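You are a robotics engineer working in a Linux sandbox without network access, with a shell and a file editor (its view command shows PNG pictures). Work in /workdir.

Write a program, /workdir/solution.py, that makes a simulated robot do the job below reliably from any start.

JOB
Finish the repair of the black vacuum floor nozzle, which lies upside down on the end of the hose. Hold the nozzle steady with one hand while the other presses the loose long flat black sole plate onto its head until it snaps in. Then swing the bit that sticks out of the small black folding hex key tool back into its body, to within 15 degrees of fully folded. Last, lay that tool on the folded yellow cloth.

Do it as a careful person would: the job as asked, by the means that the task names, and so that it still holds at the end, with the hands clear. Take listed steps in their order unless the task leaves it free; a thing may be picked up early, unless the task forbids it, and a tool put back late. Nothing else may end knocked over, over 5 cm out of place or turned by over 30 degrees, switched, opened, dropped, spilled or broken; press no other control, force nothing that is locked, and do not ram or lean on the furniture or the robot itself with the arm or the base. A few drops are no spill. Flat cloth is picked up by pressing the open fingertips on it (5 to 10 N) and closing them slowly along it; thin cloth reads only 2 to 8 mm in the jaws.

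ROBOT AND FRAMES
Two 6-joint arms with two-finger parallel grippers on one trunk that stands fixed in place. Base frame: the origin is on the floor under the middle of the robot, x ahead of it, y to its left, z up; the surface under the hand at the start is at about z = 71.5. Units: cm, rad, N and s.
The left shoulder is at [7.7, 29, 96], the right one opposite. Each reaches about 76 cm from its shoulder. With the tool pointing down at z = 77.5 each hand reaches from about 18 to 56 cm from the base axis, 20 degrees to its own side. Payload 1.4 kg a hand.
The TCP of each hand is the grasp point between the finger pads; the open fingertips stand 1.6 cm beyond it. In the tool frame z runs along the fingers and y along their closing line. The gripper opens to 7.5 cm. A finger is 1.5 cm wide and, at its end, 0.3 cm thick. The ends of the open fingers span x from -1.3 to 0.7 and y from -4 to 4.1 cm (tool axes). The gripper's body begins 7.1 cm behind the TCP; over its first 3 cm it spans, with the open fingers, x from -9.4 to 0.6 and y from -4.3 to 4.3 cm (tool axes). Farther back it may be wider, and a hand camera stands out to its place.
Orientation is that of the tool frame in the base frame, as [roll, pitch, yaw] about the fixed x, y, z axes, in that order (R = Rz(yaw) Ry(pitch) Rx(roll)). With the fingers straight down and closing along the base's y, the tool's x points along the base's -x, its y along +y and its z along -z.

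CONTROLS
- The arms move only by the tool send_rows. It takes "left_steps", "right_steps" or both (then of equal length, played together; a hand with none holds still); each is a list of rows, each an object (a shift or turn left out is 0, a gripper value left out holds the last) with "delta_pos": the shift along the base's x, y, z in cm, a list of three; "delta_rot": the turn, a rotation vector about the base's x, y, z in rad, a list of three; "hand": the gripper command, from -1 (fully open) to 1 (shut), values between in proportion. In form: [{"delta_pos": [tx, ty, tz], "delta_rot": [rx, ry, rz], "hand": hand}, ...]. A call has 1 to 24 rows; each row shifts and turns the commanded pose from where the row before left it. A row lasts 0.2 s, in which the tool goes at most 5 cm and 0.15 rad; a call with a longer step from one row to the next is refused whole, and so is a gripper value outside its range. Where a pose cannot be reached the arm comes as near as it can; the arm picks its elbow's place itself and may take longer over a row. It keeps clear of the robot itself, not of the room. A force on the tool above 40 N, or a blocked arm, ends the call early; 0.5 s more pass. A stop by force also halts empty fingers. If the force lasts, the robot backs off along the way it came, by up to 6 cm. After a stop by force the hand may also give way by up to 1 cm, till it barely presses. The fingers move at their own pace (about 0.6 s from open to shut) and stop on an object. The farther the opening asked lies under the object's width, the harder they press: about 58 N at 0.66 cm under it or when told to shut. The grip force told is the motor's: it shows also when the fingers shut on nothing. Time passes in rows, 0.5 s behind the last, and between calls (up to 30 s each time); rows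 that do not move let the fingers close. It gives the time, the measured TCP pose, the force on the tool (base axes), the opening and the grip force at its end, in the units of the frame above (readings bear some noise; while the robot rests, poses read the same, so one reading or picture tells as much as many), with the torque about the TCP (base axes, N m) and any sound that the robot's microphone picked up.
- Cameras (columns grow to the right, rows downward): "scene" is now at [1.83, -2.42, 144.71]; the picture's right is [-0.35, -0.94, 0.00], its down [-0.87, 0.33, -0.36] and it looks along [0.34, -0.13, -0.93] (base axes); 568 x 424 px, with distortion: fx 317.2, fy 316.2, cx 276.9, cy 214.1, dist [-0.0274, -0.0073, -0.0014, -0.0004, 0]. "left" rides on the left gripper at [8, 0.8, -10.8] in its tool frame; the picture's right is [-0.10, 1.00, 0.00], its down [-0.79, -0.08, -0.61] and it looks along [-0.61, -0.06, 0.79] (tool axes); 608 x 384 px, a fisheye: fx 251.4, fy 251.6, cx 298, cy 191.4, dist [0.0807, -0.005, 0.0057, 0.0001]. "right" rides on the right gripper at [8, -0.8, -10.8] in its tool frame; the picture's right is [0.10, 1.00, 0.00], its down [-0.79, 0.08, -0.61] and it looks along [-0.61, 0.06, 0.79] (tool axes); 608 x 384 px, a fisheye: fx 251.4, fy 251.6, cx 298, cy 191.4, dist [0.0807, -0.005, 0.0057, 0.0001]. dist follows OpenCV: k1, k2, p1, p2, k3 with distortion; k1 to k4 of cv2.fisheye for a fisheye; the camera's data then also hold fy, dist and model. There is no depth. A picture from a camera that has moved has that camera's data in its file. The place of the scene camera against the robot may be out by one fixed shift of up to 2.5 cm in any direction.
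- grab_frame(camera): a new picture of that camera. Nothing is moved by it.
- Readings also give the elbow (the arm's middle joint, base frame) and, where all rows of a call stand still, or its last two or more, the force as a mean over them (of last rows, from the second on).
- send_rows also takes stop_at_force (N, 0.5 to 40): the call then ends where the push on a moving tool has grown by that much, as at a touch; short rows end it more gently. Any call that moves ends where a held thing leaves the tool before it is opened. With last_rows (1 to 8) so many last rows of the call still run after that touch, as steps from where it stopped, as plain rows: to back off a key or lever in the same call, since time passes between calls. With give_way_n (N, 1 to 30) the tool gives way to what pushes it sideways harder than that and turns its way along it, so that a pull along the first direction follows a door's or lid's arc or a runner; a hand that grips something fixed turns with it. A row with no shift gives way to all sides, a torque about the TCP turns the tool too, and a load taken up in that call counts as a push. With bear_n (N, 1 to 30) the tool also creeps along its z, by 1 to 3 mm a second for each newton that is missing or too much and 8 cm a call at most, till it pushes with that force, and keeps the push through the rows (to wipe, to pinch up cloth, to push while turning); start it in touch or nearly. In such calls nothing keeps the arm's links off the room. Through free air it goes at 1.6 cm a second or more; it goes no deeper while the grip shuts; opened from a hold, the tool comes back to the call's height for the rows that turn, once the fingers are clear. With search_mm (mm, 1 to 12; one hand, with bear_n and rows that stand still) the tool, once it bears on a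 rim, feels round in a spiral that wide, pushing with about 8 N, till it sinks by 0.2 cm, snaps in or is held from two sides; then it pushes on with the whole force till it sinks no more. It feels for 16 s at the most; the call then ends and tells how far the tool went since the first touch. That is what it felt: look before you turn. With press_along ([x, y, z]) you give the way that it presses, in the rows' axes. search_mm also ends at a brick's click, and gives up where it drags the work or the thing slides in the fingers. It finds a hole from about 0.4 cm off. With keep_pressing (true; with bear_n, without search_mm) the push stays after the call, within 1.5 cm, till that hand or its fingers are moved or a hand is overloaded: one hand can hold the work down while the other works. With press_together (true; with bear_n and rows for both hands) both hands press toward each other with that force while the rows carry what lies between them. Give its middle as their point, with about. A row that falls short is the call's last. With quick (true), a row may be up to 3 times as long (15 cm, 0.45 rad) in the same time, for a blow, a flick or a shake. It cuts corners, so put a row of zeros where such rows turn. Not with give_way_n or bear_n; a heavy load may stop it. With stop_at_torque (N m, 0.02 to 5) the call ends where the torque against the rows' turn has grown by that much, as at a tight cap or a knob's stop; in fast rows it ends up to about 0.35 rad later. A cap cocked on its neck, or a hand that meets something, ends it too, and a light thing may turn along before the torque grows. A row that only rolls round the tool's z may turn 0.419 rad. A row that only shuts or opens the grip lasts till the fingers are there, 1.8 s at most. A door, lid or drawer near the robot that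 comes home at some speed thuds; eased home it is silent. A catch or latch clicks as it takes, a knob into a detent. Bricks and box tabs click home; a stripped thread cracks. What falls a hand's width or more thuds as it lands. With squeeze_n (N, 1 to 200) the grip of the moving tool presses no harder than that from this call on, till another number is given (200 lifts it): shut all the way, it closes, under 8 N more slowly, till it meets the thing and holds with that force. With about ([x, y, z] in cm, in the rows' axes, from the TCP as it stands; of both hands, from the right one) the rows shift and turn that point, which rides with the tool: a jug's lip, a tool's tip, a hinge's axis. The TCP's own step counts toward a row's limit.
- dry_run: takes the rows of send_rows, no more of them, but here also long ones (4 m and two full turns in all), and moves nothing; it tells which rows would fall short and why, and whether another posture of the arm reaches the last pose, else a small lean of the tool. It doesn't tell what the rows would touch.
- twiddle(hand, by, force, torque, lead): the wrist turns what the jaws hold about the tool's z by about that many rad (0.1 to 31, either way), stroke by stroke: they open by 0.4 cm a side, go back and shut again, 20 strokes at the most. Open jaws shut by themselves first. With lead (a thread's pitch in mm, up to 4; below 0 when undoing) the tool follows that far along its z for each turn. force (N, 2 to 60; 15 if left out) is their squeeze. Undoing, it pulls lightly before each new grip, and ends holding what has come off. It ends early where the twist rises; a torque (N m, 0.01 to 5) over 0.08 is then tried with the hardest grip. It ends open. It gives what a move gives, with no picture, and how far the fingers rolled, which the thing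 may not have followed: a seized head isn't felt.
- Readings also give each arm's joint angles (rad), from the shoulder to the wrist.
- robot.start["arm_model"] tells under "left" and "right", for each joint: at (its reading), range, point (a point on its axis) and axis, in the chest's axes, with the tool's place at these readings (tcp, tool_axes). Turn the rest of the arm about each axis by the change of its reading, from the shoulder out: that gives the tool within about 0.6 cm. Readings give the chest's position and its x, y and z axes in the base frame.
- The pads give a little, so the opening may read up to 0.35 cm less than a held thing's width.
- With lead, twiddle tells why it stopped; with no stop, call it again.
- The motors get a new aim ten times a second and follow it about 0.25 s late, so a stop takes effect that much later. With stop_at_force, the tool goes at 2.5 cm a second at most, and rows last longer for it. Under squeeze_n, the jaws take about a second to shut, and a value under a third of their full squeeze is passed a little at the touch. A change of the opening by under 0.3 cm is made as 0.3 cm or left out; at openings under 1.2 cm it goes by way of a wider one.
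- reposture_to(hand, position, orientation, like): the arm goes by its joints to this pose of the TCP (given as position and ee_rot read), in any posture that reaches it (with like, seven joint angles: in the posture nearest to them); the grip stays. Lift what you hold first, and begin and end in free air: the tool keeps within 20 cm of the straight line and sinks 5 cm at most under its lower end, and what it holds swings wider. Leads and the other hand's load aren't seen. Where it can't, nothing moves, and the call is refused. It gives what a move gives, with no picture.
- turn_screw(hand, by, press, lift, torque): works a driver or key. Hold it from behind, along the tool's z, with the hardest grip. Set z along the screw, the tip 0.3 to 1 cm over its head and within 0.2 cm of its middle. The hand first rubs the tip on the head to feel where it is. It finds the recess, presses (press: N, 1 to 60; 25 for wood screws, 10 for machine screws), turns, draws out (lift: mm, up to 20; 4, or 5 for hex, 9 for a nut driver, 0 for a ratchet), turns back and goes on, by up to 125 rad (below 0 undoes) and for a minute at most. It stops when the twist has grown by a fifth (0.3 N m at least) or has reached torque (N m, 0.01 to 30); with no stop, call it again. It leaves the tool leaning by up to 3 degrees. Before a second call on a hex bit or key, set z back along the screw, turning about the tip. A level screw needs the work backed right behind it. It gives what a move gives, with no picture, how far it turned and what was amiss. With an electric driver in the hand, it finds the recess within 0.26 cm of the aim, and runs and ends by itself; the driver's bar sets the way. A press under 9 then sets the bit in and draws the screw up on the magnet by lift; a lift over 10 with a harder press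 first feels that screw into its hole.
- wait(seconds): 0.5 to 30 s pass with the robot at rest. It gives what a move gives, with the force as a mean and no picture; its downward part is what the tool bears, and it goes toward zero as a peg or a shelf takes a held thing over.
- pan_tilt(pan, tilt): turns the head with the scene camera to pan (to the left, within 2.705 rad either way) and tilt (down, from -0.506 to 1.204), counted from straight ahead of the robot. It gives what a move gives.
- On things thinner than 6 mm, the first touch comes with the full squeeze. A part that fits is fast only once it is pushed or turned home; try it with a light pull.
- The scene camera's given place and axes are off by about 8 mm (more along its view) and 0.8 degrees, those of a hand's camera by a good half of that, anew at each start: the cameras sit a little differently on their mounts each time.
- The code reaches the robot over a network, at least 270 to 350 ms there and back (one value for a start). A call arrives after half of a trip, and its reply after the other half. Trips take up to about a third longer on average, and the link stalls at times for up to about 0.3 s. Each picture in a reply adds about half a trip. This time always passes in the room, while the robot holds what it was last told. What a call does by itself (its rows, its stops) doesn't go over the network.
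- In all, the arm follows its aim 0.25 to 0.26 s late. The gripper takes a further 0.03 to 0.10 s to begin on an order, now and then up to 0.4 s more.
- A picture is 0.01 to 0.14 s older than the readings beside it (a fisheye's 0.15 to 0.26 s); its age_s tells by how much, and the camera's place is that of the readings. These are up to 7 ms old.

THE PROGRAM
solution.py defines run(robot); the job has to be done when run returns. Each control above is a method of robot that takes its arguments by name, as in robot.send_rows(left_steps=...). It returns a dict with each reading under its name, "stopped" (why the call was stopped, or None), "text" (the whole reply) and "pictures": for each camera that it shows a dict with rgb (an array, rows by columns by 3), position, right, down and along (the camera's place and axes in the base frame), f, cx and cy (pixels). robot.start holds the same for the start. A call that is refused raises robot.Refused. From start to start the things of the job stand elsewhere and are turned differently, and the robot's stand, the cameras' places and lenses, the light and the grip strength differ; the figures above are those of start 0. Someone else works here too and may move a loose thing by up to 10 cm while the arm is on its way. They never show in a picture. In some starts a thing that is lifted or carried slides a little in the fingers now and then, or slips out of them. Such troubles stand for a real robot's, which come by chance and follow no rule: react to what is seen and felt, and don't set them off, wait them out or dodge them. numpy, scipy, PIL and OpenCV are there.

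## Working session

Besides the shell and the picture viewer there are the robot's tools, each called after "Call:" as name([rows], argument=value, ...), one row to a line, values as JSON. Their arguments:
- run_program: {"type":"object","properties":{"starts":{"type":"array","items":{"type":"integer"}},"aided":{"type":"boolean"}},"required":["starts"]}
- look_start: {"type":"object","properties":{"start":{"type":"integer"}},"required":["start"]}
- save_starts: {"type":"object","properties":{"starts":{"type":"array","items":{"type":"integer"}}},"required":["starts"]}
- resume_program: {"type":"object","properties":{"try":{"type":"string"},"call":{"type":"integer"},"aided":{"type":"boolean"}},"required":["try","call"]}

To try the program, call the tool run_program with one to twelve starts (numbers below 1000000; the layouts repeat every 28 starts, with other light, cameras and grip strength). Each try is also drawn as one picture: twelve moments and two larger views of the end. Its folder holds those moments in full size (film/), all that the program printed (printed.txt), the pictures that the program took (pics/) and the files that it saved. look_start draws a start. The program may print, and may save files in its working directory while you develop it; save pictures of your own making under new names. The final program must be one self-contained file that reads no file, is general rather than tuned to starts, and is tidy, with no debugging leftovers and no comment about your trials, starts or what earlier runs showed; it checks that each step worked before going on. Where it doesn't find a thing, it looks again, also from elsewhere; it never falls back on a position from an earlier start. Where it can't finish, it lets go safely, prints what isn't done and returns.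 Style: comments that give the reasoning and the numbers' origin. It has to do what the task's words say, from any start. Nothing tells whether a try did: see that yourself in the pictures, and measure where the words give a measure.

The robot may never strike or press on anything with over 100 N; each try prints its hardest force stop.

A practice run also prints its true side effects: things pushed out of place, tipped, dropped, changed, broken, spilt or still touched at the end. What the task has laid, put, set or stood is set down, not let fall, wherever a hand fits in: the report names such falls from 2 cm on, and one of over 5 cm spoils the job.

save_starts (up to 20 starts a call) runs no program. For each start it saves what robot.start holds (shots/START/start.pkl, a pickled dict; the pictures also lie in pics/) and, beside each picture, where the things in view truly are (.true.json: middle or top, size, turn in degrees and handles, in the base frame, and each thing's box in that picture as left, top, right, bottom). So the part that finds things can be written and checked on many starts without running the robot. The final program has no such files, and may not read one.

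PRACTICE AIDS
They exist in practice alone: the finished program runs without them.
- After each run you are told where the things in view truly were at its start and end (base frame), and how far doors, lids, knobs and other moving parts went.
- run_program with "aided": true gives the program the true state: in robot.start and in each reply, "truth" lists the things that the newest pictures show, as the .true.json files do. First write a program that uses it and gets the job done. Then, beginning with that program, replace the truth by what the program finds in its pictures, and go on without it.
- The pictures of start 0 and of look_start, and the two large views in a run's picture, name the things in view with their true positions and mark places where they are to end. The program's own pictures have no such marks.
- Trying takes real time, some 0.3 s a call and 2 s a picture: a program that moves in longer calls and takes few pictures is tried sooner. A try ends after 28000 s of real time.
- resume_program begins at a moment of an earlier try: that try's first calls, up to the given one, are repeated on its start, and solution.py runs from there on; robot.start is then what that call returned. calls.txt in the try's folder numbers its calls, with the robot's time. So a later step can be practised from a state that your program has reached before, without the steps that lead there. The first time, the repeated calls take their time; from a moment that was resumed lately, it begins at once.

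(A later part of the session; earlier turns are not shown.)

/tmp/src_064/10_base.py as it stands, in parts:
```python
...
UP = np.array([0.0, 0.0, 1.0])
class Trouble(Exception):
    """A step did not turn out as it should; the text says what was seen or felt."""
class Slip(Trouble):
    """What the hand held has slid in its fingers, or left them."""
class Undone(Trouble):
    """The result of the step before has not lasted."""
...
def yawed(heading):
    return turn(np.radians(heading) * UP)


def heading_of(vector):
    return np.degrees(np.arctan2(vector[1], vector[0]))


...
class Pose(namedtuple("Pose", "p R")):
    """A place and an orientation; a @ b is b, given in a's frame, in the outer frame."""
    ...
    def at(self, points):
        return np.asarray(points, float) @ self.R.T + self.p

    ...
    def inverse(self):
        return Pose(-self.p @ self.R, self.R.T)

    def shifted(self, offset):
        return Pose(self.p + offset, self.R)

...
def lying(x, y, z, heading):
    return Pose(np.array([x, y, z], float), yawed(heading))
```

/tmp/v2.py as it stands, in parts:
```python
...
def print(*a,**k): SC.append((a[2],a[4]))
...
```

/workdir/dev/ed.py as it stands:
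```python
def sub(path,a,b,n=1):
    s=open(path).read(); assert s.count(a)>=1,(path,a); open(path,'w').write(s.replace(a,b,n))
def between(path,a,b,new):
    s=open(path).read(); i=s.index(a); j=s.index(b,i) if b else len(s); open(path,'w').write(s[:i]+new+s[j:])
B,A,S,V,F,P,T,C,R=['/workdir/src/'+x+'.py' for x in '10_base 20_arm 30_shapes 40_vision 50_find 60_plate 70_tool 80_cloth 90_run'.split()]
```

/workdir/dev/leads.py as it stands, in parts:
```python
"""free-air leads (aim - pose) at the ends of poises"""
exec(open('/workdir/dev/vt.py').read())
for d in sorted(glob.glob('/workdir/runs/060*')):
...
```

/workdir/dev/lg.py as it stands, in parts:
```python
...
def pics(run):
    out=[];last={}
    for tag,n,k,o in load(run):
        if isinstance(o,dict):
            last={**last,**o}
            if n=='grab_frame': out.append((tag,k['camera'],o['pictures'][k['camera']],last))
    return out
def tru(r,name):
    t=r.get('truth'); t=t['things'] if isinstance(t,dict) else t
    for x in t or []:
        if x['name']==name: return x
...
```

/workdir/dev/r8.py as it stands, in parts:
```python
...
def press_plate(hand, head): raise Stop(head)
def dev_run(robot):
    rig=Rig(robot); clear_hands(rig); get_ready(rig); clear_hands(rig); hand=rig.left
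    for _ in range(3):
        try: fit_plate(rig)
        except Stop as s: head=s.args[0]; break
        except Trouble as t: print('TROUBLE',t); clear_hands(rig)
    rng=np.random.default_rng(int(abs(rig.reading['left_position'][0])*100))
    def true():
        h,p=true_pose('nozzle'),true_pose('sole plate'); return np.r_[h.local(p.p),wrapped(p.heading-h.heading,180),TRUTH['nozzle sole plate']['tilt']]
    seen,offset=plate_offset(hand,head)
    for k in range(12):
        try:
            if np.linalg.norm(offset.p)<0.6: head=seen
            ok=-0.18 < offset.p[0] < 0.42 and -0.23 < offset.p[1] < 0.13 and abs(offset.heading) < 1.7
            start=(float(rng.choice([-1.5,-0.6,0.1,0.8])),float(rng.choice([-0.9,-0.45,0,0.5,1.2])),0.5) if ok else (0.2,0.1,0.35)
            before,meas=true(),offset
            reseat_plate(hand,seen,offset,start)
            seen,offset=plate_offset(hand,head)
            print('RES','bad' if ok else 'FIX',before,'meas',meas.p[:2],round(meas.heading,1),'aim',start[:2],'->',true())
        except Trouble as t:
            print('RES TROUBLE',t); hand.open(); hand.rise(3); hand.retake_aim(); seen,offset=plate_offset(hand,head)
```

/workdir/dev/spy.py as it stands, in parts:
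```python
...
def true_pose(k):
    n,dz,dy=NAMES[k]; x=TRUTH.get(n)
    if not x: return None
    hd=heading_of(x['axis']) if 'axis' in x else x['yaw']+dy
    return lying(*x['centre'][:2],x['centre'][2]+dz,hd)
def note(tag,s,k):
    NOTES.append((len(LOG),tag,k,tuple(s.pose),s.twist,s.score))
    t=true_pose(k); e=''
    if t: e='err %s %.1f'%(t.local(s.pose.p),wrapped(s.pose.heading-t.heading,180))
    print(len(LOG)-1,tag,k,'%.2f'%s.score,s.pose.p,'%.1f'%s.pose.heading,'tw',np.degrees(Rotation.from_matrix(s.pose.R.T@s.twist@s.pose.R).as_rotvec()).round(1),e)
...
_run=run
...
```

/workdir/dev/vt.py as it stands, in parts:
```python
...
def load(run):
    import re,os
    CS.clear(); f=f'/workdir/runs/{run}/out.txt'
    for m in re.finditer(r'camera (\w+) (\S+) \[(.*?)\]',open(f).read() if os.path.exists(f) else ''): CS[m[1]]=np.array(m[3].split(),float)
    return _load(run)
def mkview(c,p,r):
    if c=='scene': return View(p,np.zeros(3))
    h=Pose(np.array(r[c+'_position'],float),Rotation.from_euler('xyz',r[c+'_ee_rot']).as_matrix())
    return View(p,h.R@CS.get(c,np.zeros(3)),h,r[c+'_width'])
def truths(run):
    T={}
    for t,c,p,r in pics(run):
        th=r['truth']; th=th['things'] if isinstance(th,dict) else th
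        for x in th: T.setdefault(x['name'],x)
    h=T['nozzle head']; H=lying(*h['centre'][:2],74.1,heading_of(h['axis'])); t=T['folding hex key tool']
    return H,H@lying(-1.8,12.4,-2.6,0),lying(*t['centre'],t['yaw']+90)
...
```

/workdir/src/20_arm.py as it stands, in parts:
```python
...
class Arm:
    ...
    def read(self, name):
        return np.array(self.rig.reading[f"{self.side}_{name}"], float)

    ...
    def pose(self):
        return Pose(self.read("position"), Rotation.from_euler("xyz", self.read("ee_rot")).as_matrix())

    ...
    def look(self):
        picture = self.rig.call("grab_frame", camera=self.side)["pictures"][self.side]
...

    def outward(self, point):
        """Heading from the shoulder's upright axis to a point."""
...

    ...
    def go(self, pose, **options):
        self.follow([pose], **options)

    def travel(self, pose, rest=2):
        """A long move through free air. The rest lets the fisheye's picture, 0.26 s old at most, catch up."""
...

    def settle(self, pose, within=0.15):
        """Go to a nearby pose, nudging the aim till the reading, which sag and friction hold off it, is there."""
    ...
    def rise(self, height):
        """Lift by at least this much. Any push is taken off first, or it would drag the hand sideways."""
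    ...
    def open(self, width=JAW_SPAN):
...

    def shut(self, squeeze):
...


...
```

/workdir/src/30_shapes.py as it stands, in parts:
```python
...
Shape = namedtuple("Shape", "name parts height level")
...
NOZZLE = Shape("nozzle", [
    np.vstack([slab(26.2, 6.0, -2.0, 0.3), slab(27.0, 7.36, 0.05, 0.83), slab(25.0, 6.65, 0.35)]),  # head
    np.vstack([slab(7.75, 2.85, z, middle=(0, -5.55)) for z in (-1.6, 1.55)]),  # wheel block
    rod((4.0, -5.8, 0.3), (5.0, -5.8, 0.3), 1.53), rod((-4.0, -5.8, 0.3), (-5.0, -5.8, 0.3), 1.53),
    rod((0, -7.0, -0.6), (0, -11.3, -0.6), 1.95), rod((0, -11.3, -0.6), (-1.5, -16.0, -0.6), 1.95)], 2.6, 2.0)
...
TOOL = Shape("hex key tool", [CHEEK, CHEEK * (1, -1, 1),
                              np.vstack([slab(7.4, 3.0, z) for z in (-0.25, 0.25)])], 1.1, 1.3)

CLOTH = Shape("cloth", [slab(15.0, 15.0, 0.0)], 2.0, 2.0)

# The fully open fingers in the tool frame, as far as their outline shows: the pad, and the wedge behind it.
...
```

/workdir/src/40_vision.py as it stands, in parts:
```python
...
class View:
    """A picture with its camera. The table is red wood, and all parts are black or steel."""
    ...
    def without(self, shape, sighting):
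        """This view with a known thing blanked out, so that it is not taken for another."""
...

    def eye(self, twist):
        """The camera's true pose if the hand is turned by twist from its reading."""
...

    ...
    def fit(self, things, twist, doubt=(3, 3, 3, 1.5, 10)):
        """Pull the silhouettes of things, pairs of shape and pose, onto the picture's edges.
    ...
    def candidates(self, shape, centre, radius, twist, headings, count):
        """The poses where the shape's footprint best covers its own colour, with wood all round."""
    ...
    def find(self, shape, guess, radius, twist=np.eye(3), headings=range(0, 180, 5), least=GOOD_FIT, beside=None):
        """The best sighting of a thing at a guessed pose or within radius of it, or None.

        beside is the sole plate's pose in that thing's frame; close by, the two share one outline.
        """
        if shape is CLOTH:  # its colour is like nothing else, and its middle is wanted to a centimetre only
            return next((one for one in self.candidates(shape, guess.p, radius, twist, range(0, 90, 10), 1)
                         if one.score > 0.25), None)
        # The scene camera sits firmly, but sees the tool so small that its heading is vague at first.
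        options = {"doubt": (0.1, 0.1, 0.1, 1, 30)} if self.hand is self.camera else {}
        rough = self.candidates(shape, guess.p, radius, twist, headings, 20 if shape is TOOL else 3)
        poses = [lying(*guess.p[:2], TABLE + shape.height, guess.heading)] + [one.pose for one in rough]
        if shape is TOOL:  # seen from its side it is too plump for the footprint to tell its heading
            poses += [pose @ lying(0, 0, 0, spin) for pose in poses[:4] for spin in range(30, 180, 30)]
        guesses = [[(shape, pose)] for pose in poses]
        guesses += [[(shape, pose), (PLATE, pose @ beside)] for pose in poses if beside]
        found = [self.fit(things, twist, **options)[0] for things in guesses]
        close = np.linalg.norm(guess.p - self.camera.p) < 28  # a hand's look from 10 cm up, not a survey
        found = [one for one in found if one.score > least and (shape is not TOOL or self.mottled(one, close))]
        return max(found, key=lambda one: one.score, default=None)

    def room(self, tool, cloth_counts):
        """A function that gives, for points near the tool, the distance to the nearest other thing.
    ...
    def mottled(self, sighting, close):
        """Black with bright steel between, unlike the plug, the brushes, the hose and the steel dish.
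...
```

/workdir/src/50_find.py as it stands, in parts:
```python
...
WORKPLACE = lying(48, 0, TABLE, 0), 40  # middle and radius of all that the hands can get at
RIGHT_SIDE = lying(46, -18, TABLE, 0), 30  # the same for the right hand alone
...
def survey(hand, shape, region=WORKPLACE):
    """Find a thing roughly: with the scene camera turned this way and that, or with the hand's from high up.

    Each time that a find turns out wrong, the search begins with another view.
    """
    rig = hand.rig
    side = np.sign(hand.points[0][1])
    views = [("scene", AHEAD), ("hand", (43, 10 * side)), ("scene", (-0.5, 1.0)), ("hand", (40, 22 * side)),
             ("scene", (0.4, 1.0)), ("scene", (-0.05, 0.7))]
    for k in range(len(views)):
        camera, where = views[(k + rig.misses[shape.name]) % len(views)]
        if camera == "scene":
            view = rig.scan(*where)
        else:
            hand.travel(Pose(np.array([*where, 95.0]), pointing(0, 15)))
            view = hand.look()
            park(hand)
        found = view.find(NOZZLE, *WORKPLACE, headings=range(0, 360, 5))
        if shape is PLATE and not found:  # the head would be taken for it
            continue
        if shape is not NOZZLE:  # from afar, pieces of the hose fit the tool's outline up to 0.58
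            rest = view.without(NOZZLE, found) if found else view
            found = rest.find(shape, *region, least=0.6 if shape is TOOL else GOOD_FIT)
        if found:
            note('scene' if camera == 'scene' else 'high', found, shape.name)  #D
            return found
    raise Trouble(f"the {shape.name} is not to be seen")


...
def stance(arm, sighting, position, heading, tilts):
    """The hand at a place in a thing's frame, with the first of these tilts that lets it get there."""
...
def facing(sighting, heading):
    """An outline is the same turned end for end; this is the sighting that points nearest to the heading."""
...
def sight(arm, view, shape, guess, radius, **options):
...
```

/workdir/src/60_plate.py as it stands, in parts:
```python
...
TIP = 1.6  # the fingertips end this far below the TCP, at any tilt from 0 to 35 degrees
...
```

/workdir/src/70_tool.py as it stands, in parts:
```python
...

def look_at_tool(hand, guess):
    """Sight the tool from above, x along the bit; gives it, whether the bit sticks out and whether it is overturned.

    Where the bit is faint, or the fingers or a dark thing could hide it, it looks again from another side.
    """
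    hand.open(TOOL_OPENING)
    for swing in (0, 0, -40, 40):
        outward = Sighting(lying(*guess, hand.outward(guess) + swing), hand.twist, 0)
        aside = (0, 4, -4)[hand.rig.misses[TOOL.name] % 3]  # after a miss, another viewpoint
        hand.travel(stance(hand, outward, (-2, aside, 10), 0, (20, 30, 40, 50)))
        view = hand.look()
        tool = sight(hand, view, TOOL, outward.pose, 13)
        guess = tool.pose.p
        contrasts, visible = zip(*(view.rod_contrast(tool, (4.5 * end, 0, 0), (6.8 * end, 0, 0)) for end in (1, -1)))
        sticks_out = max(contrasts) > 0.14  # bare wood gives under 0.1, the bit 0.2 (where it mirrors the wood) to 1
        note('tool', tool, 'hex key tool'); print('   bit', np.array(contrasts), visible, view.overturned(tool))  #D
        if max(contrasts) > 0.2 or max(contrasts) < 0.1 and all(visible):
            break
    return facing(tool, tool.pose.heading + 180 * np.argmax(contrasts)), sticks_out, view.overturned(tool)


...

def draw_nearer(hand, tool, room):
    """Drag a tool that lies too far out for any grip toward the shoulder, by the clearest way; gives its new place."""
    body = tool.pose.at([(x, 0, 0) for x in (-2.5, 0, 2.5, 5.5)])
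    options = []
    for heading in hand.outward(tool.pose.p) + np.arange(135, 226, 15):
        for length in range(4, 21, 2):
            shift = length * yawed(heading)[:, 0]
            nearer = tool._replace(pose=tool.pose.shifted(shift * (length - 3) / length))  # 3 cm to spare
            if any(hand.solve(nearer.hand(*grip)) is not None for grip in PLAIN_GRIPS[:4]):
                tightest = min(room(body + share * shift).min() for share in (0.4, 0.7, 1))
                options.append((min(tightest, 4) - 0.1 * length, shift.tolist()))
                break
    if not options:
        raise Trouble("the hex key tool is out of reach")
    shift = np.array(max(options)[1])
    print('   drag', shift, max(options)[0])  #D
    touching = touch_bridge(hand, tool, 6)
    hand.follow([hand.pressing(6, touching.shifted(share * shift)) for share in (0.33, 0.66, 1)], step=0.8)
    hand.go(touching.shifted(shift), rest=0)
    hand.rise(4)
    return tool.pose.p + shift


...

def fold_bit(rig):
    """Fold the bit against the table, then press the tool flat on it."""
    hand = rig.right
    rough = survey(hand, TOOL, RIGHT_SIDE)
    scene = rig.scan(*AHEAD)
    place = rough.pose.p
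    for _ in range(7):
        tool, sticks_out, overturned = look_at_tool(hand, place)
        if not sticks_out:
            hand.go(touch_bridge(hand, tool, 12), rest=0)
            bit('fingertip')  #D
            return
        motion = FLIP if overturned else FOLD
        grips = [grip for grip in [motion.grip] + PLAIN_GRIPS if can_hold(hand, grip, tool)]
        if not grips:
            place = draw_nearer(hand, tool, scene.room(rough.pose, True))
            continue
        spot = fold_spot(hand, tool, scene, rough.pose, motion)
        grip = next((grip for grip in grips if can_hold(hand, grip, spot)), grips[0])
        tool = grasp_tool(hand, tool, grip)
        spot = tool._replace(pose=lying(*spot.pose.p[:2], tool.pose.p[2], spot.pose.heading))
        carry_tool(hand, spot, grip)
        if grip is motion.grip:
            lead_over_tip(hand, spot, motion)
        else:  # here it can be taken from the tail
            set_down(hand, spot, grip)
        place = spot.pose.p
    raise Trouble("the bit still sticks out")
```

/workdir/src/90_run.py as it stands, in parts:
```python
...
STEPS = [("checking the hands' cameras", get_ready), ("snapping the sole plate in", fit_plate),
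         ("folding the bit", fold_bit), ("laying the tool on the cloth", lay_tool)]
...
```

View /workdir/view/a.png

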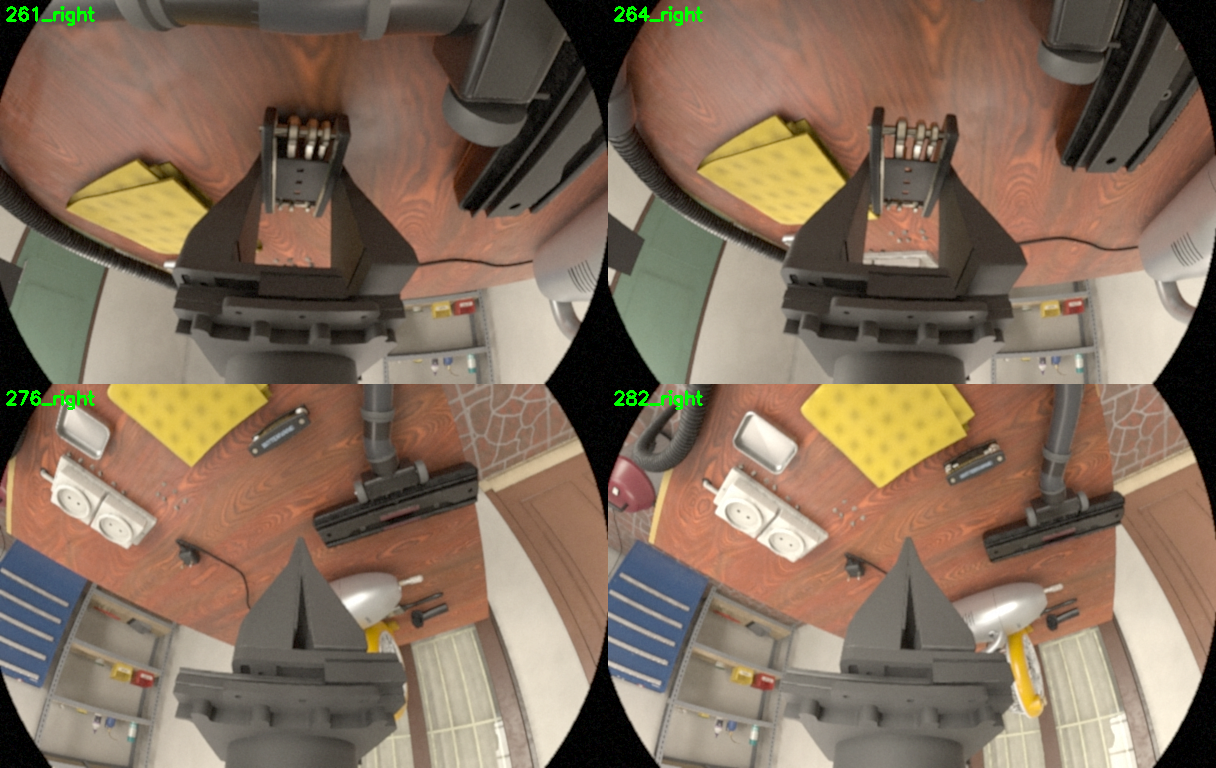

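```bash
cd /workdir; cp -r src /tmp/src_067; python3 - <<'E'
exec(open('dev/ed.py').read())
sub(S,'''
CLOTH = Shape(''','''STANDING = TOOL._replace(parts=[part[:, [0, 2, 1]] for part in TOOL.parts], height=2.0, level=3.0)  # on one cheek

CLOTH = Shape(''')
E
cat > /tmp/t1.py <<'E'
exec(open('/workdir/dev/vt.py').read())
import json
from PIL import Image
d='/workdir/runs/067_start71017/pics/'
for n in ['272_scene','274_scene','280_scene','286_scene','288_scene','276_right','282_right']:
    p=json.load(open(d+n+'.json')); p['rgb']=np.array(Image.open(d+n+'.png').convert('RGB')); p['position']=np.array(p['position']); p.setdefault('model','x')
    v=View(p,np.zeros(3))
    if 'right' in n:
        Rc=np.array([[0.10,1,0],[-.79,.08,-.61],[-.61,.06,.79]]).T; Rc=Rotation.from_matrix(Rc).as_matrix()
        hand=v.camera@Pose(np.array([8,-.8,-10.8]),Rc).inverse(); v=View(p,np.zeros(3),hand,0.)
    noz=v.find(NOZZLE,*WORKPLACE,headings=range(0,360,5)); r=v.without(NOZZLE,noz) if noz else v
    opt={"doubt": (0.1, 0.1, 0.1, 1, 30)} if 'scene' in n else {}
    for sh in (TOOL,STANDING):
        c=r.candidates(sh,RIGHT_SIDE[0].p,30,np.eye(3),range(0,180,5),20)
        f=[r.fit([(sh,x.pose)],np.eye(3),**opt)[0] for x in c]
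        f.sort(key=lambda x:-x.score)
        print(n,'flat ' if sh is TOOL else 'stand',[(round(x.score,2),x.pose.p.round(0).tolist(),round(x.pose.heading),bool(r.mottled(x,False))) for x in f[:3]])
E
python3 /tmp/t1.py
```

```text
272_scene flat  [(np.float64(0.95), [47.0, -41.0, 73.0], 49, False), (np.float64(0.44), [25.0, -15.0, 73.0], 75, False), (np.float64(0.41), [67.0, -39.0, 73.0], 126, False)]
272_scene stand [(np.float64(0.89), [46.0, -12.0, 73.0], 131, True), (np.float64(0.81), [46.0, -40.0, 74.0], -133, False), (np.float64(0.78), [46.0, -40.0, 74.0], 48, False)]
274_scene flat  [(np.float64(0.94), [47.0, -41.0, 73.0], 49, False), (np.float64(0.44), [25.0, -15.0, 73.0], 76, False), (np.float64(0.4), [67.0, -40.0, 73.0], 125, False)]
274_scene stand [(np.float64(0.89), [46.0, -12.0, 73.0], 131, True), (np.float64(0.82), [46.0, -40.0, 74.0], 49, False), (np.float64(0.66), [37.0, -3.0, 74.0], 22, False)]
280_scene flat  [(np.float64(0.95), [47.0, -41.0, 73.0], 50, False), (np.float64(0.45), [31.0, -44.0, 72.0], 140, False), (np.float64(0.42), [67.0, -40.0, 73.0], 126, False)]
280_scene stand [(np.float64(0.88), [46.0, -13.0, 73.0], 132, True), (np.float64(0.78), [46.0, -41.0, 74.0], 50, False), (np.float64(0.67), [39.0, -49.0, 74.0], 153, True)]
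286_scene flat  [(np.float64(0.88), [47.0, -40.0, 73.0], 48, False), (np.float64(0.46), [63.0, -37.0, 73.0], 41, False), (np.float64(0.42), [67.0, -39.0, 73.0], 125, False)]
286_scene stand [(np.float64(0.91), [46.0, -11.0, 73.0], 131, True), (np.float64(0.75), [46.0, -39.0, 74.0], 48, False), (np.float64(0.63), [37.0, -2.0, 74.0], 21, False)]
288_scene flat  [(np.float64(0.93), [47.0, -41.0, 73.0], 49, False), (np.float64(0.43), [56.0, -46.0, 73.0], 45, False), (np.float64(0.41), [68.0, -42.0, 73.0], 49, False)]
288_scene stand [(np.float64(0.89), [47.0, -12.0, 73.0], 131, True), (np.float64(0.63), [38.0, -3.0, 74.0], 22, False), (np.float64(0.63), [47.0, -41.0, 74.0], 48, False)]
276_right flat  [(np.float64(0.4), [51.0, -46.0, 73.0], 45, False), (np.float64(0.33), [44.0, -14.0, 72.0], 129, True), (np.float64(0.32), [65.0, -42.0, 72.0], 118, False)]
276_right stand [(np.float64(0.87), [44.0, -13.0, 73.0], 128, True), (np.float64(0.44), [44.0, -42.0, 73.0], 51, False), (np.float64(0.39), [63.0, -39.0, 73.0], 114, False)]
282_right flat  [(np.float64(0.62), [43.0, -40.0, 73.0], 48, False), (np.float64(0.51), [43.0, -14.0, 74.0], 128, True), (np.float64(0.5), [73.0, -31.0, 71.0], 175, False)]
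282_right stand [(np.float64(0.88), [44.0, -13.0, 72.0], 128, True), (np.float64(0.51), [42.0, -40.0, 75.0], 46, False), (np.float64(0.44), [51.0, -46.0, 73.0], 51, False)]
```

```bash
cd /workdir; python3 - <<'E'
exec(open('dev/ed.py').read())
sub(V,"        rough = self.candidates(shape, guess.p, radius, twist, headings, 20 if shape is TOOL else 3)","        is_tool = shape.name == TOOL.name\n        rough = self.candidates(shape, guess.p, radius, twist, headings, 20 if is_tool else 3)")
sub(V,"        if shape is TOOL:  # seen from its side","        if is_tool:  # seen from its side")
sub(V,"(shape is not TOOL or self.mottled(one, close))","(not is_tool or self.mottled(one, close))")
E
cat > /tmp/t2.py <<'E'
exec(open('/workdir/dev/vt.py').read())
from multiprocessing import Pool
def one(run):
    out=[]; ns=0; nl=0
    for t,c,p,r in pics(run):
        tt=tru(r,'folding hex key tool') if 'truth' in r else None
        if not tt or c=='left': continue
        v=mkview(c,p,r); T=np.array(tt['centre'])
        if c=='scene' and ns<1 and 'fold_bit' in t:
            ns+=1; noz=v.find(NOZZLE,*WORKPLACE,headings=range(0,360,5)); rest=v.without(NOZZLE,noz) if noz else v
            s=rest.find(STANDING,*RIGHT_SIDE,least=0.3); f=rest.find(TOOL,*RIGHT_SIDE,least=0.3)
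        elif t.startswith('look_at_tool') and nl<3:
            nl+=1; g=lying(*T,0); s=v.find(STANDING,g,13,least=0.3); f=v.find(TOOL,g,13,least=0.3)
        else: continue
        out.append((run,c,round(float(s.score),2) if s else 0,round(float(np.linalg.norm((s.pose.p-T)[:2])),1) if s else -1,round(float(f.score),2) if f else 0,tt['tilt']))
    return out
runs=[d.split('/')[-2] for d in sorted(glob.glob('/workdir/runs/0[56]*_start*/log.pkl'))][-60:]
with Pool(8) as P: R=sum(P.map(one,runs),[])
for c in('scene','right'):
    X=[r for r in R if r[1]==c]; X.sort(key=lambda r:-r[2]); print(c,len(X),'flat score pct',np.percentile([r[4] for r in X],[0,5,25,50]))
    for r in X[:8]: print('  ',r)
    print('  stand>flat:',[r for r in X if r[2]>r[4]])
E
nproc; time python3 /tmp/t2.py
```

```text
2
scene 32 flat score pct [0.38 0.5  0.78 0.82]
   ('058_start4022', 'scene', 0.81, 0.4, 0.86, 1)
   ('058_start4013', 'scene', 0.78, 1.3, 0.86, 1)
   ('064_start10', 'scene', 0.76, 2.2, 0.86, 1)
   ('058_start4006', 'scene', 0.74, 1.9, 0.91, 1)
   ('064_start6018', 'scene', 0.71, 27.0, 0.67, 1)
   ('065_start6013', 'scene', 0.71, 22.1, 0.69, 1)
   ('058_start4001', 'scene', 0.7, 1.7, 0.85, 1)
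   ('064_start6003', 'scene', 0.7, 1.3, 0.86, 1)
  stand>flat: [('064_start6018', 'scene', 0.71, 27.0, 0.67, 1), ('065_start6013', 'scene', 0.71, 22.1, 0.69, 1), ('064_start6013', 'scene', 0.68, 22.4, 0.67, 1), ('060_start5001', 'scene', 0.63, 26.7, 0.51, 1), ('065_start5001', 'scene', 0.63, 27.3, 0.6, 1), ('064_start5001', 'scene', 0.61, 23.7, 0.49, 1), ('058_start4020', 'scene', 0.54, 1.5, 0.38, 1)]
right 104 flat score pct [0.61 0.68 0.75 0.8 ]
   ('059_start2', 'right', 0.65, 0.6, 0.85, 1)
   ('059_start0', 'right', 0.64, 2.5, 0.86, 1)
   ('060_start4010', 'right', 0.64, 1.2, 0.84, 1)
   ('060_start5016', 'right', 0.64, 1.2, 0.88, 1)
   ('064_start6008', 'right', 0.64, 1.3, 0.85, 1)
   ('064_start6008', 'right', 0.62, 1.4, 0.84, 1)
   ('065_start4010', 'right', 0.62, 0.9, 0.88, 1)
   ('058_start4017', 'right', 0.61, 3.8, 0.82, 1)
  stand>flat: []
real	1m53.012s
user	3m38.999s
sys	0m2.509s
```

```bash
cd /workdir; python3 - <<'E'
exec(open('dev/ed.py').read())
between(F,"        if shape is not NOZZLE:  # from afar","        if found:\n            return found\n    raise Trouble(f\"the {shape.name} is not to be seen\")",
'''        rest = view.without(NOZZLE, found) if found else view
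        if shape is TOOL:  # from afar, pieces of the hose fit these two outlines up to 0.58 and 0.71
            found = rest.find(TOOL, *region, least=0.6) or rest.find(STANDING, *region, least=0.75)
        elif shape is not NOZZLE:
            found = rest.find(shape, *region)
''')
sub(T,'''def look_at_tool(hand, guess):
''','''def topple(hand, tool, room):
    """Push over a tool that stands on one cheek, toward its roomier side. It tips once its top has gone 2 cm."""
    side = max((1, -1), key=lambda side: room(tool.pose.at([(x, 4.5 * side, 0) for x in (-3, 0, 3)])).min())
    heading = hand.outward(tool.pose.p) - tool.pose.heading
    # The fingertips pass 2.9 cm over the table: above the cloth, and 1.2 below the tool's top.
    start = stance(hand, tool, (0, -3.3 * side, 0.9 + TIP), heading, (10, 18, 26, 32, 38, 45))
    hand.shut(60)
    hand.travel(start.shifted(3 * UP), rest=0)
    hand.settle(start, within=0.3)
    hand.go(hand.aim.shifted(5.5 * side * tool.pose.R[:, 1]), step=0.8)
    hand.rise(3)


def look_at_tool(hand, guess, room):
''')
sub(T,'''        tool = sight(hand, view, TOOL, outward.pose, 13)
''','''        standing = view.find(STANDING, outward.pose, 13, hand.twist, least=0.7)  # lying flat it fits up to 0.65
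        if standing and not view.find(TOOL, standing.pose, 3, hand.twist, least=standing.score):
            note('standing', standing, 'hex key tool')  #D
            topple(hand, standing, room)
            raise Undone("the hex key tool had fallen onto its side")  # the knocks may have eased the bit out
        tool = sight(hand, view, TOOL, outward.pose, 13)
''')
sub(T,'''    place = rough.pose.p
    for _ in range(7):
        tool, sticks_out, overturned = look_at_tool(hand, place)''','''    place, room = rough.pose.p, scene.room(rough.pose, True)
    for _ in range(7):
        tool, sticks_out, overturned = look_at_tool(hand, place, room)''')
sub(T,"draw_nearer(hand, tool, scene.room(rough.pose, True))","draw_nearer(hand, tool, room)")
sub(C,"look_at_tool(hand, place)","look_at_tool(hand, place, scene.room(rough.pose, True))")
open('dev/r9.py','w').write('''
def dev_run(robot):
    """drop the folded tool on the cloth's edge once"""
    global carry_tool
    STEPS[1]=('skip',lambda rig:None)
    rng=np.random.default_rng(int(abs(robot.start['left_position'][0])*1000+abs(robot.start['right_position'][1])*37))
    real=carry_tool; left=[1]
    def carry(hand,place,grip):
        if sys._getframe(1).f_code.co_name!='lay_tool' or not left: return real(hand,place,grip)
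        left.pop(); c=true_pose('cloth')
        ax=max((c.R@yawed(a)[:,0] for a in (0,90,180,270)),key=lambda a:a@(hand.pose.p-c.p))
        off=rng.uniform(0,1.3); skew=rng.choice([0,0,0,15,-15,40]); al=rng.uniform(-3,3)
        p=c.p+(7.5+off)*ax+al*np.cross(UP,ax)
        goal=facing(place._replace(pose=lying(*p[:2],place.pose.p[2],heading_of(ax)+90+skew)),(hand.pose@grip.inverse()).heading)
        real(hand,goal,grip); hand.open(6.5); hand.rise(3); hand.look()
        builtins.print('drop',round(off,1),skew,{k:TRUTH['folding hex key tool'][k] for k in('centre','tilt','yaw')})
        raise Slip('dropped')
    carry_tool=carry
    _run(robot)
    builtins.print('end',TRUTH['folding hex key tool'],TRUTH.get('fold-out cross-head bit',{}).get('now'))
''')
E
sed -n '/^def survey/,/^def first_in_reach/p' src/50_find.py | tail -18; dev/mk2.sh dev/spy.py dev/r9.py
```

```text
            view = rig.scan(*where)
        else:
            hand.travel(Pose(np.array([*where, 95.0]), pointing(0, 15)))
            view = hand.look()
            park(hand)
        found = view.find(NOZZLE, *WORKPLACE, headings=range(0, 360, 5))
        if shape is PLATE and not found:  # the head would be taken for it
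            continue
        if shape is not NOZZLE:  # from afar, pieces of the hose fit the tool's outline up to 0.58
            rest = view.without(NOZZLE, found) if found else view
            found = rest.find(shape, *region, least=0.6 if shape is TOOL else GOOD_FIT)
        if found:
            note('scene' if camera == 'scene' else 'high', found, shape.name)  #D
            return found
    raise Trouble(f"the {shape.name} is not to be seen")


def first_in_reach(arm, poses, way=lambda pose: (pose,)):Traceback (most recent call last):
  File "<stdin>", line 2, in <module>
  File "<string>", line 4, in between
ValueError: substring not found
cat: dev/r9.py: No such file or directory
```

Call:
run_program(starts=[71017,71002,71016,71019,71015], aided=true)

```text
start 71017: the program ran to its end; ended at 475 s after 306 calls; force stops 0; side effects: none; picture: runs/068_start71017/film.png
truly, at the start (base frame, cm): vacuum floor nozzle middle [45.2, 2.1, 73.5], turned 105.0 degrees; nozzle head middle [53.7, 6.5, 72.8], turned to 0.0 degrees (shut -14.0, open 14.0); folding hex key tool middle [62.5, -10.3, 72.6], turned -11.0 degrees; folded cleaning cloth middle [39.6, -24.0, 72.5], turned -135.0 degrees; near nozzle wheel middle [46.4, 6.9, 74.4], turned to 0.0 degrees (shut 0.0, open 360.0); vacuum hose handle middle [30.8, -9.4, 73.4], turned 105.0 degrees; plastic chip middle [15.2, -22.7, 71.6], turned -165.0 degrees; far nozzle wheel middle [51.4, -0.5, 74.4], turned to 0.0 degrees (shut 0.0, open 360.0); steel parts dish middle [44.2, -40.7, 72.3], turned -131.0 degrees; nozzle sole plate middle [63.0, 14.9, 72.0], turned -135.0 degrees
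truly, at the end (base frame, cm): vacuum floor nozzle middle [45.1, 2.5, 73.5], turned 104.0 degrees; nozzle head middle [53.6, 6.8, 72.8], turned to -0.0 degrees (shut -14.0, open 14.0); folding hex key tool middle [38.7, -24.6, 74.6], turned -85.0 degrees; folded cleaning cloth middle [39.6, -24.0, 72.5], turned -135.0 degrees; six millimetre hex key middle [36.6, -25.4, 74.6], turned to 3.5 degrees (shut 0.0, open 180.0); steel parts dish middle [44.2, -40.7, 72.3], turned -131.0 degrees; five millimetre hex key middle [36.5, -24.5, 74.6], turned to 1.4 degrees (shut 0.0, open 180.0); four millimetre hex key middle [36.5, -23.9, 74.6], turned to 2.4 degrees (shut 0.0, open 180.0); vacuum hose handle middle [30.7, -9.0, 73.4], turned 106.0 degrees; near nozzle wheel middle [46.3, 7.4, 74.4], turned to 0.1 degrees (shut 0.0, open 360.0)
truly, parts that move: nozzle head turns from -14 (shut) to 14 (open) degrees: 0 at the start, -0.1 to 0.1 on the way, -0 at the end; near nozzle wheel turns from 0 (shut) to 360 (open) degrees: 0 at the start, 0 to 0.1 on the way, 0.1 at the end; far nozzle wheel turns from 0 (shut) to 360 (open) degrees: 0 at the start, 0 to 0.1 on the way, 0.1 at the end; fold-out cross-head bit turns from 0 (shut) to 180 (open) degrees: 178 at the start, 10.9 to 180 on the way, 10.9 at the end; fan speed knob turns from 0 (shut) to 100 (open) degrees: 0 at the start, 0 to 0 on the way, 0 at the end; three millimetre hex key turns from 0 (shut) to 180 (open) degrees: 0 at the start, 0 to 4.6 on the way, 4.6 at the end; five millimetre hex key turns from 0 (shut) to 180 (open) degrees: 0 at the start, 0 to 1.4 on the way, 1.4 at the end; six millimetre hex key turns from 0 (shut) to 180 (open) degrees: 0 at the start, 0 to 3.5 on the way, 3.5 at the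 end
laying the tool on the cloth: stopped in row 2 (right hand): the held thing left the tool; the commanded pose is now the measured one
Done: the sole plate is snapped in, and the folded tool lies on the cloth.

start 71002: the program ran to its end; ended at 301 s after 200 calls; force stops 0; side effects: none; picture: runs/068_start71002/film.png
truly, at the start (base frame, cm): vacuum floor nozzle middle [41.7, -1.5, 73.5], turned 105.0 degrees; nozzle head middle [50.2, 2.9, 72.8], turned to 0.0 degrees (shut -14.0, open 14.0); fold-out cross-head bit middle [53.1, -14.3, 72.5], turned to 178.0 degrees (shut 0.0, open 180.0); folding hex key tool middle [50.6, -18.9, 72.6], turned -26.0 degrees; folded cleaning cloth middle [36.1, -27.6, 72.5], turned -135.0 degrees; vacuum hose handle middle [27.3, -13.0, 73.4], turned 105.0 degrees; six millimetre hex key middle [50.3, -21.1, 72.7], turned to 0.0 degrees (shut 0.0, open 180.0); far nozzle wheel middle [47.9, -4.0, 74.4], turned to 0.0 degrees (shut 0.0, open 360.0); near nozzle wheel middle [42.9, 3.4, 74.4], turned to 0.0 degrees (shut 0.0, open 360.0); steel parts dish middle [40.7, -44.2, 72.3], turned -131.0 degrees; black hand vacuum plug middle [67.5, -32.2, 73.4], turned 110.0 degrees; nozzle sole plate middle [59.5, 11.4, 72.0], turned -135.0 degrees
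truly, at the end (base frame, cm): vacuum floor nozzle middle [41.7, -1.4, 73.5], turned 105.0 degrees; nozzle head middle [50.2, 3.0, 72.8], turned to -0.0 degrees (shut -14.0, open 14.0); fold-out cross-head bit middle [36.9, -27.7, 74.3], turned to 12.8 degrees (shut 0.0, open 180.0); folding hex key tool middle [35.4, -27.6, 74.6], turned -86.0 degrees; folded cleaning cloth middle [36.1, -27.6, 72.5], turned -135.0 degrees; six millimetre hex key middle [33.4, -28.4, 74.7], turned to 0.1 degrees (shut 0.0, open 180.0); five millimetre hex key middle [33.3, -27.5, 74.7], turned to 0.1 degrees (shut 0.0, open 180.0); four millimetre hex key middle [33.3, -26.8, 74.7], turned to 0.1 degrees (shut 0.0, open 180.0); three millimetre hex key middle [37.6, -28.4, 74.7], turned to 0.1 degrees (shut 0.0, open 180.0); steel parts dish middle [40.7, -44.2, 72.3], turned -131.0 degrees; vacuum hose handle middle [27.3, -12.9, 73.4], turned 105.0 degrees; plastic chip middle [25.9, -4.8, 71.6], turned -165.0 degrees
truly, parts that move: nozzle head turns from -14 (shut) to 14 (open) degrees: 0 at the start, -0.1 to 0.1 on the way, -0 at the end; fold-out cross-head bit turns from 0 (shut) to 180 (open) degrees: 178 at the start, 12.7 to 180 on the way, 12.8 at the end; six millimetre hex key turns from 0 (shut) to 180 (open) degrees: 0 at the start, 0 to 0.1 on the way, 0.1 at the end; far nozzle wheel turns from 0 (shut) to 360 (open) degrees: 0 at the start, 0 to 0 on the way, 0 at the end; near nozzle wheel turns from 0 (shut) to 360 (open) degrees: 0 at the start, 0 to 0 on the way, 0 at the end; five millimetre hex key turns from 0 (shut) to 180 (open) degrees: 0 at the start, 0 to 0.1 on the way, 0.1 at the end; three millimetre hex key turns from 0 (shut) to 180 (open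) degrees: 0 at the start, 0 to 0.1 on the way, 0.1 at the end; two millimetre hex key turns from 0 (shut) to 180 (open) degrees: 0 at the start, 0 to 0.1 on the way, 0.1 at the end
Done: the sole plate is snapped in, and the folded tool lies on the cloth.

start 71016: the program ran to its end; ended at 297 s after 193 calls; force stops 0; side effects: none; picture: runs/068_start71016/film.png
truly, at the start (base frame, cm): vacuum floor nozzle middle [35.5, -1.5, 73.5], turned 150.0 degrees; nozzle head middle [38.4, 7.6, 72.8], turned to 0.0 degrees (shut -14.0, open 14.0); fold-out cross-head bit middle [51.8, -1.5, 72.5], turned to 178.0 degrees (shut 0.0, open 180.0); folding hex key tool middle [51.6, -6.8, 72.6], turned 0.0 degrees; folded cleaning cloth middle [50.0, -24.0, 72.5], turned -90.0 degrees; near nozzle wheel middle [32.9, 2.7, 74.4], turned to 0.0 degrees (shut 0.0, open 360.0); vacuum hose handle middle [33.4, -19.9, 73.4], turned 150.0 degrees; far nozzle wheel middle [41.7, 1.0, 74.4], turned to 0.0 degrees (shut 0.0, open 360.0); nozzle sole plate middle [39.0, 20.1, 72.0], turned -90.0 degrees; hand vacuum dust cup middle [50.4, 25.8, 76.8], turned -95.0 degrees; hand vacuum switch middle [58.9, 25.0, 86.4], turned to -11.0 degrees (shut -11.0, open 11.0); clear-handled screwdriver middle [46.8, 31.1, 72.0], turned -99.0 degrees; fan speed knob middle [53.0, 39.4, 97.5], turned to 0.0 degrees (shut 0.0, open 100.0); silver hand vacuum middle [66.7, 24.3, 79.7], turned -95.0 degrees; fan front grille middle [54.5, 45.2, 87.0], turned -91.0 degrees; black-handled paint brush middle [46.0, 43.7, 72.1], turned -89.0 degrees
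truly, at the end (base frame, cm): vacuum floor nozzle middle [35.4, -1.5, 73.5], turned 150.0 degrees; nozzle head middle [38.3, 7.6, 72.8], turned to -0.0 degrees (shut -14.0, open 14.0); fold-out cross-head bit middle [48.4, -23.4, 74.3], turned to 12.7 degrees (shut 0.0, open 180.0); folding hex key tool middle [49.8, -23.4, 74.6], turned 96.0 degrees; folded cleaning cloth middle [50.0, -23.9, 72.5], turned -90.0 degrees; fan speed knob middle [53.0, 39.4, 97.5], turned to 0.0 degrees (shut 0.0, open 100.0); fan front grille middle [54.5, 45.2, 87.0], turned -91.0 degrees; black dusting brush attachment middle [43.2, 49.9, 73.4], turned -86.0 degrees; clear-handled screwdriver middle [46.8, 31.1, 72.0], turned -99.0 degrees; black-handled paint brush middle [46.0, 43.7, 72.1], turned -89.0 degrees; vacuum hose handle middle [33.4, -19.9, 73.4], turned 150.0 degrees; fan rotor middle [58.7, 45.2, 87.0], turned to -0.0 degrees (shut 0.0, open 360.0); yellow desk fan middle [60.2, 45.1, 86.2], turned -91.0 degrees; hand vacuum dust cup middle [50.4, 25.8, 76.8], turned -95.0 degrees; plastic chip middle [26.7, -15.1, 71.6], turned -120.0 degrees; hand vacuum switch middle [58.9, 25.0, 86.4], turned to -11.0 degrees (shut -11.0, open 11.0)
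truly, parts that move: nozzle head turns from -14 (shut) to 14 (open) degrees: 0 at the start, -0.1 to 0 on the way, -0 at the end; fold-out cross-head bit turns from 0 (shut) to 180 (open) degrees: 178 at the start, 12.6 to 180 on the way, 12.7 at the end; near nozzle wheel turns from 0 (shut) to 360 (open) degrees: 0 at the start, 0 to 0 on the way, 0 at the end; far nozzle wheel turns from 0 (shut) to 360 (open) degrees: 0 at the start, 0 to 0 on the way, 0 at the end; hand vacuum switch turns from -11 (shut) to 11 (open) degrees: -11 at the start, -11 to -11 on the way, -11 at the end; fan speed knob turns from 0 (shut) to 100 (open) degrees: 0 at the start, 0 to 0 on the way, 0 at the end; fan rotor turns from 0 (shut) to 360 (open) degrees: -0 at the start, -0 to -0 on the way, -0 at the end; four millimetre hex key turns from 0 (shut) to 180 (open) degrees: 0 at the start, 0 to 0.1 on the way, 0.1 at the end
Done: the sole plate is snapped in, and the folded tool lies on the cloth.

start 71019: the program ran to its end; ended at 358 s after 243 calls; force stops 0; side effects: none; picture: runs/068_start71019/film.png
truly, at the start (base frame, cm): vacuum floor nozzle middle [41.7, -1.5, 73.5], turned 105.0 degrees; nozzle head middle [50.2, 2.9, 72.8], turned to 0.0 degrees (shut -14.0, open 14.0); fold-out cross-head bit middle [58.8, -12.8, 72.5], turned to 178.0 degrees (shut 0.0, open 180.0); folding hex key tool middle [54.7, -16.0, 72.6], turned -50.0 degrees; folded cleaning cloth middle [36.1, -27.6, 72.5], turned -135.0 degrees; vacuum hose handle middle [27.3, -13.0, 73.4], turned 105.0 degrees; six millimetre hex key middle [53.5, -17.9, 72.7], turned to 0.0 degrees (shut 0.0, open 180.0); far nozzle wheel middle [47.9, -4.0, 74.4], turned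 to 0.0 degrees (shut 0.0, open 360.0); steel parts dish middle [40.7, -44.2, 72.3], turned -131.0 degrees; near nozzle wheel middle [42.9, 3.4, 74.4], turned to 0.0 degrees (shut 0.0, open 360.0); black hand vacuum plug middle [67.5, -32.2, 73.4], turned 110.0 degrees
truly, at the end (base frame, cm): vacuum floor nozzle middle [41.7, -1.3, 73.5], turned 105.0 degrees; nozzle head middle [50.2, 3.2, 72.8], turned to -0.0 degrees (shut -14.0, open 14.0); fold-out cross-head bit middle [33.9, -28.2, 74.3], turned to 12.7 degrees (shut 0.0, open 180.0); folding hex key tool middle [35.3, -28.3, 74.6], turned 92.0 degrees; folded cleaning cloth middle [36.1, -27.6, 72.5], turned -135.0 degrees; two millimetre hex key middle [33.3, -29.3, 74.7], turned to 0.1 degrees (shut 0.0, open 180.0); three millimetre hex key middle [33.2, -27.5, 74.7], turned to 0.1 degrees (shut 0.0, open 180.0); five millimetre hex key middle [37.4, -28.6, 74.7], turned to 0.1 degrees (shut 0.0, open 180.0); steel parts dish middle [40.7, -44.2, 72.3], turned -131.0 degrees; six millimetre hex key middle [37.4, -27.7, 74.7], turned to 0.1 degrees (shut 0.0, open 180.0); vacuum hose handle middle [27.3, -12.8, 73.4], turned 105.0 degrees; plastic chip middle [25.9, -4.8, 71.6], turned -165.0 degrees
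truly, parts that move: nozzle head turns from -14 (shut) to 14 (open) degrees: 0 at the start, -0.1 to 0.1 on the way, -0 at the end; fold-out cross-head bit turns from 0 (shut) to 180 (open) degrees: 178 at the start, 12.6 to 180 on the way, 12.7 at the end; six millimetre hex key turns from 0 (shut) to 180 (open) degrees: 0 at the start, 0 to 0.1 on the way, 0.1 at the end; far nozzle wheel turns from 0 (shut) to 360 (open) degrees: 0 at the start, 0 to 0 on the way, 0 at the end; near nozzle wheel turns from 0 (shut) to 360 (open) degrees: 0 at the start, 0 to 0 on the way, 0 at the end; five millimetre hex key turns from 0 (shut) to 180 (open) degrees: 0 at the start, 0 to 0.1 on the way, 0.1 at the end; four millimetre hex key turns from 0 (shut) to 180 (open) degrees: 0 at the start, 0 to 0.1 on the way, 0.1 at the end; three millimetre hex key turns from 0 (shut) to 180 (open) degrees: 0 at the start, 0 to 0.1 on the way, 0.1 at the end
Done: the sole plate is snapped in, and the folded tool lies on the cloth.

start 71015: the program ran to its end; ended at 285 s after 183 calls; force stops 0; side effects: none; picture: runs/068_start71015/film.png
truly, at the start (base frame, cm): vacuum floor nozzle middle [45.2, 2.1, 73.5], turned 105.0 degrees; nozzle head middle [53.7, 6.5, 72.8], turned to 0.0 degrees (shut -14.0, open 14.0); folding hex key tool middle [54.7, -12.9, 72.6], turned -51.0 degrees; folded cleaning cloth middle [39.6, -24.0, 72.5], turned -135.0 degrees; vacuum hose handle middle [30.8, -9.4, 73.4], turned 105.0 degrees; far nozzle wheel middle [51.4, -0.5, 74.4], turned to 0.0 degrees (shut 0.0, open 360.0); near nozzle wheel middle [46.4, 6.9, 74.4], turned to 0.0 degrees (shut 0.0, open 360.0); steel parts dish middle [44.2, -40.7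, 72.3], turned -131.0 degrees
truly, at the end (base frame, cm): vacuum floor nozzle middle [45.3, 2.2, 73.5], turned 105.0 degrees; nozzle head middle [53.7, 6.6, 72.8], turned to -0.0 degrees (shut -14.0, open 14.0); fold-out cross-head bit middle [37.3, -24.2, 74.3], turned to 12.3 degrees (shut 0.0, open 180.0); folding hex key tool middle [38.7, -24.0, 74.6], turned 107.0 degrees; folded cleaning cloth middle [39.5, -23.7, 72.5], turned -135.0 degrees; two millimetre hex key middle [37.0, -25.5, 74.7], turned to 0.1 degrees (shut 0.0, open 180.0); three millimetre hex key middle [36.4, -23.7, 74.7], turned to 0.1 degrees (shut 0.0, open 180.0); steel parts dish middle [44.2, -40.7, 72.3], turned -131.0 degrees; five millimetre hex key middle [40.8, -23.7, 74.7], turned to 0.1 degrees (shut 0.0, open 180.0); six millimetre hex key middle [40.5, -22.8, 74.7], turned to 0.1 degrees (shut 0.0, open 180.0); vacuum hose handle middle [30.8, -9.3, 73.4], turned 105.0 degrees
truly, parts that move: nozzle head turns from -14 (shut) to 14 (open) degrees: 0 at the start, 0 to 0 on the way, -0 at the end; far nozzle wheel turns from 0 (shut) to 360 (open) degrees: 0 at the start, 0 to 0 on the way, 0 at the end; near nozzle wheel turns from 0 (shut) to 360 (open) degrees: 0 at the start, 0 to 0 on the way, 0 at the end; fold-out cross-head bit turns from 0 (shut) to 180 (open) degrees: 178 at the start, 12.2 to 180 on the way, 12.3 at the end; six millimetre hex key turns from 0 (shut) to 180 (open) degrees: 0 at the start, 0 to 0.1 on the way, 0.1 at the end; five millimetre hex key turns from 0 (shut) to 180 (open) degrees: 0 at the start, 0 to 0.1 on the way, 0.1 at the end; four millimetre hex key turns from 0 (shut) to 180 (open) degrees: 0 at the start, 0 to 0.1 on the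 way, 0.1 at the end; three millimetre hex key turns from 0 (shut) to 180 (open) degrees: 0 at the start, 0 to 0.1 on the way, 0.1 at the end
Done: the sole plate is snapped in, and the folded tool lies on the cloth.
```

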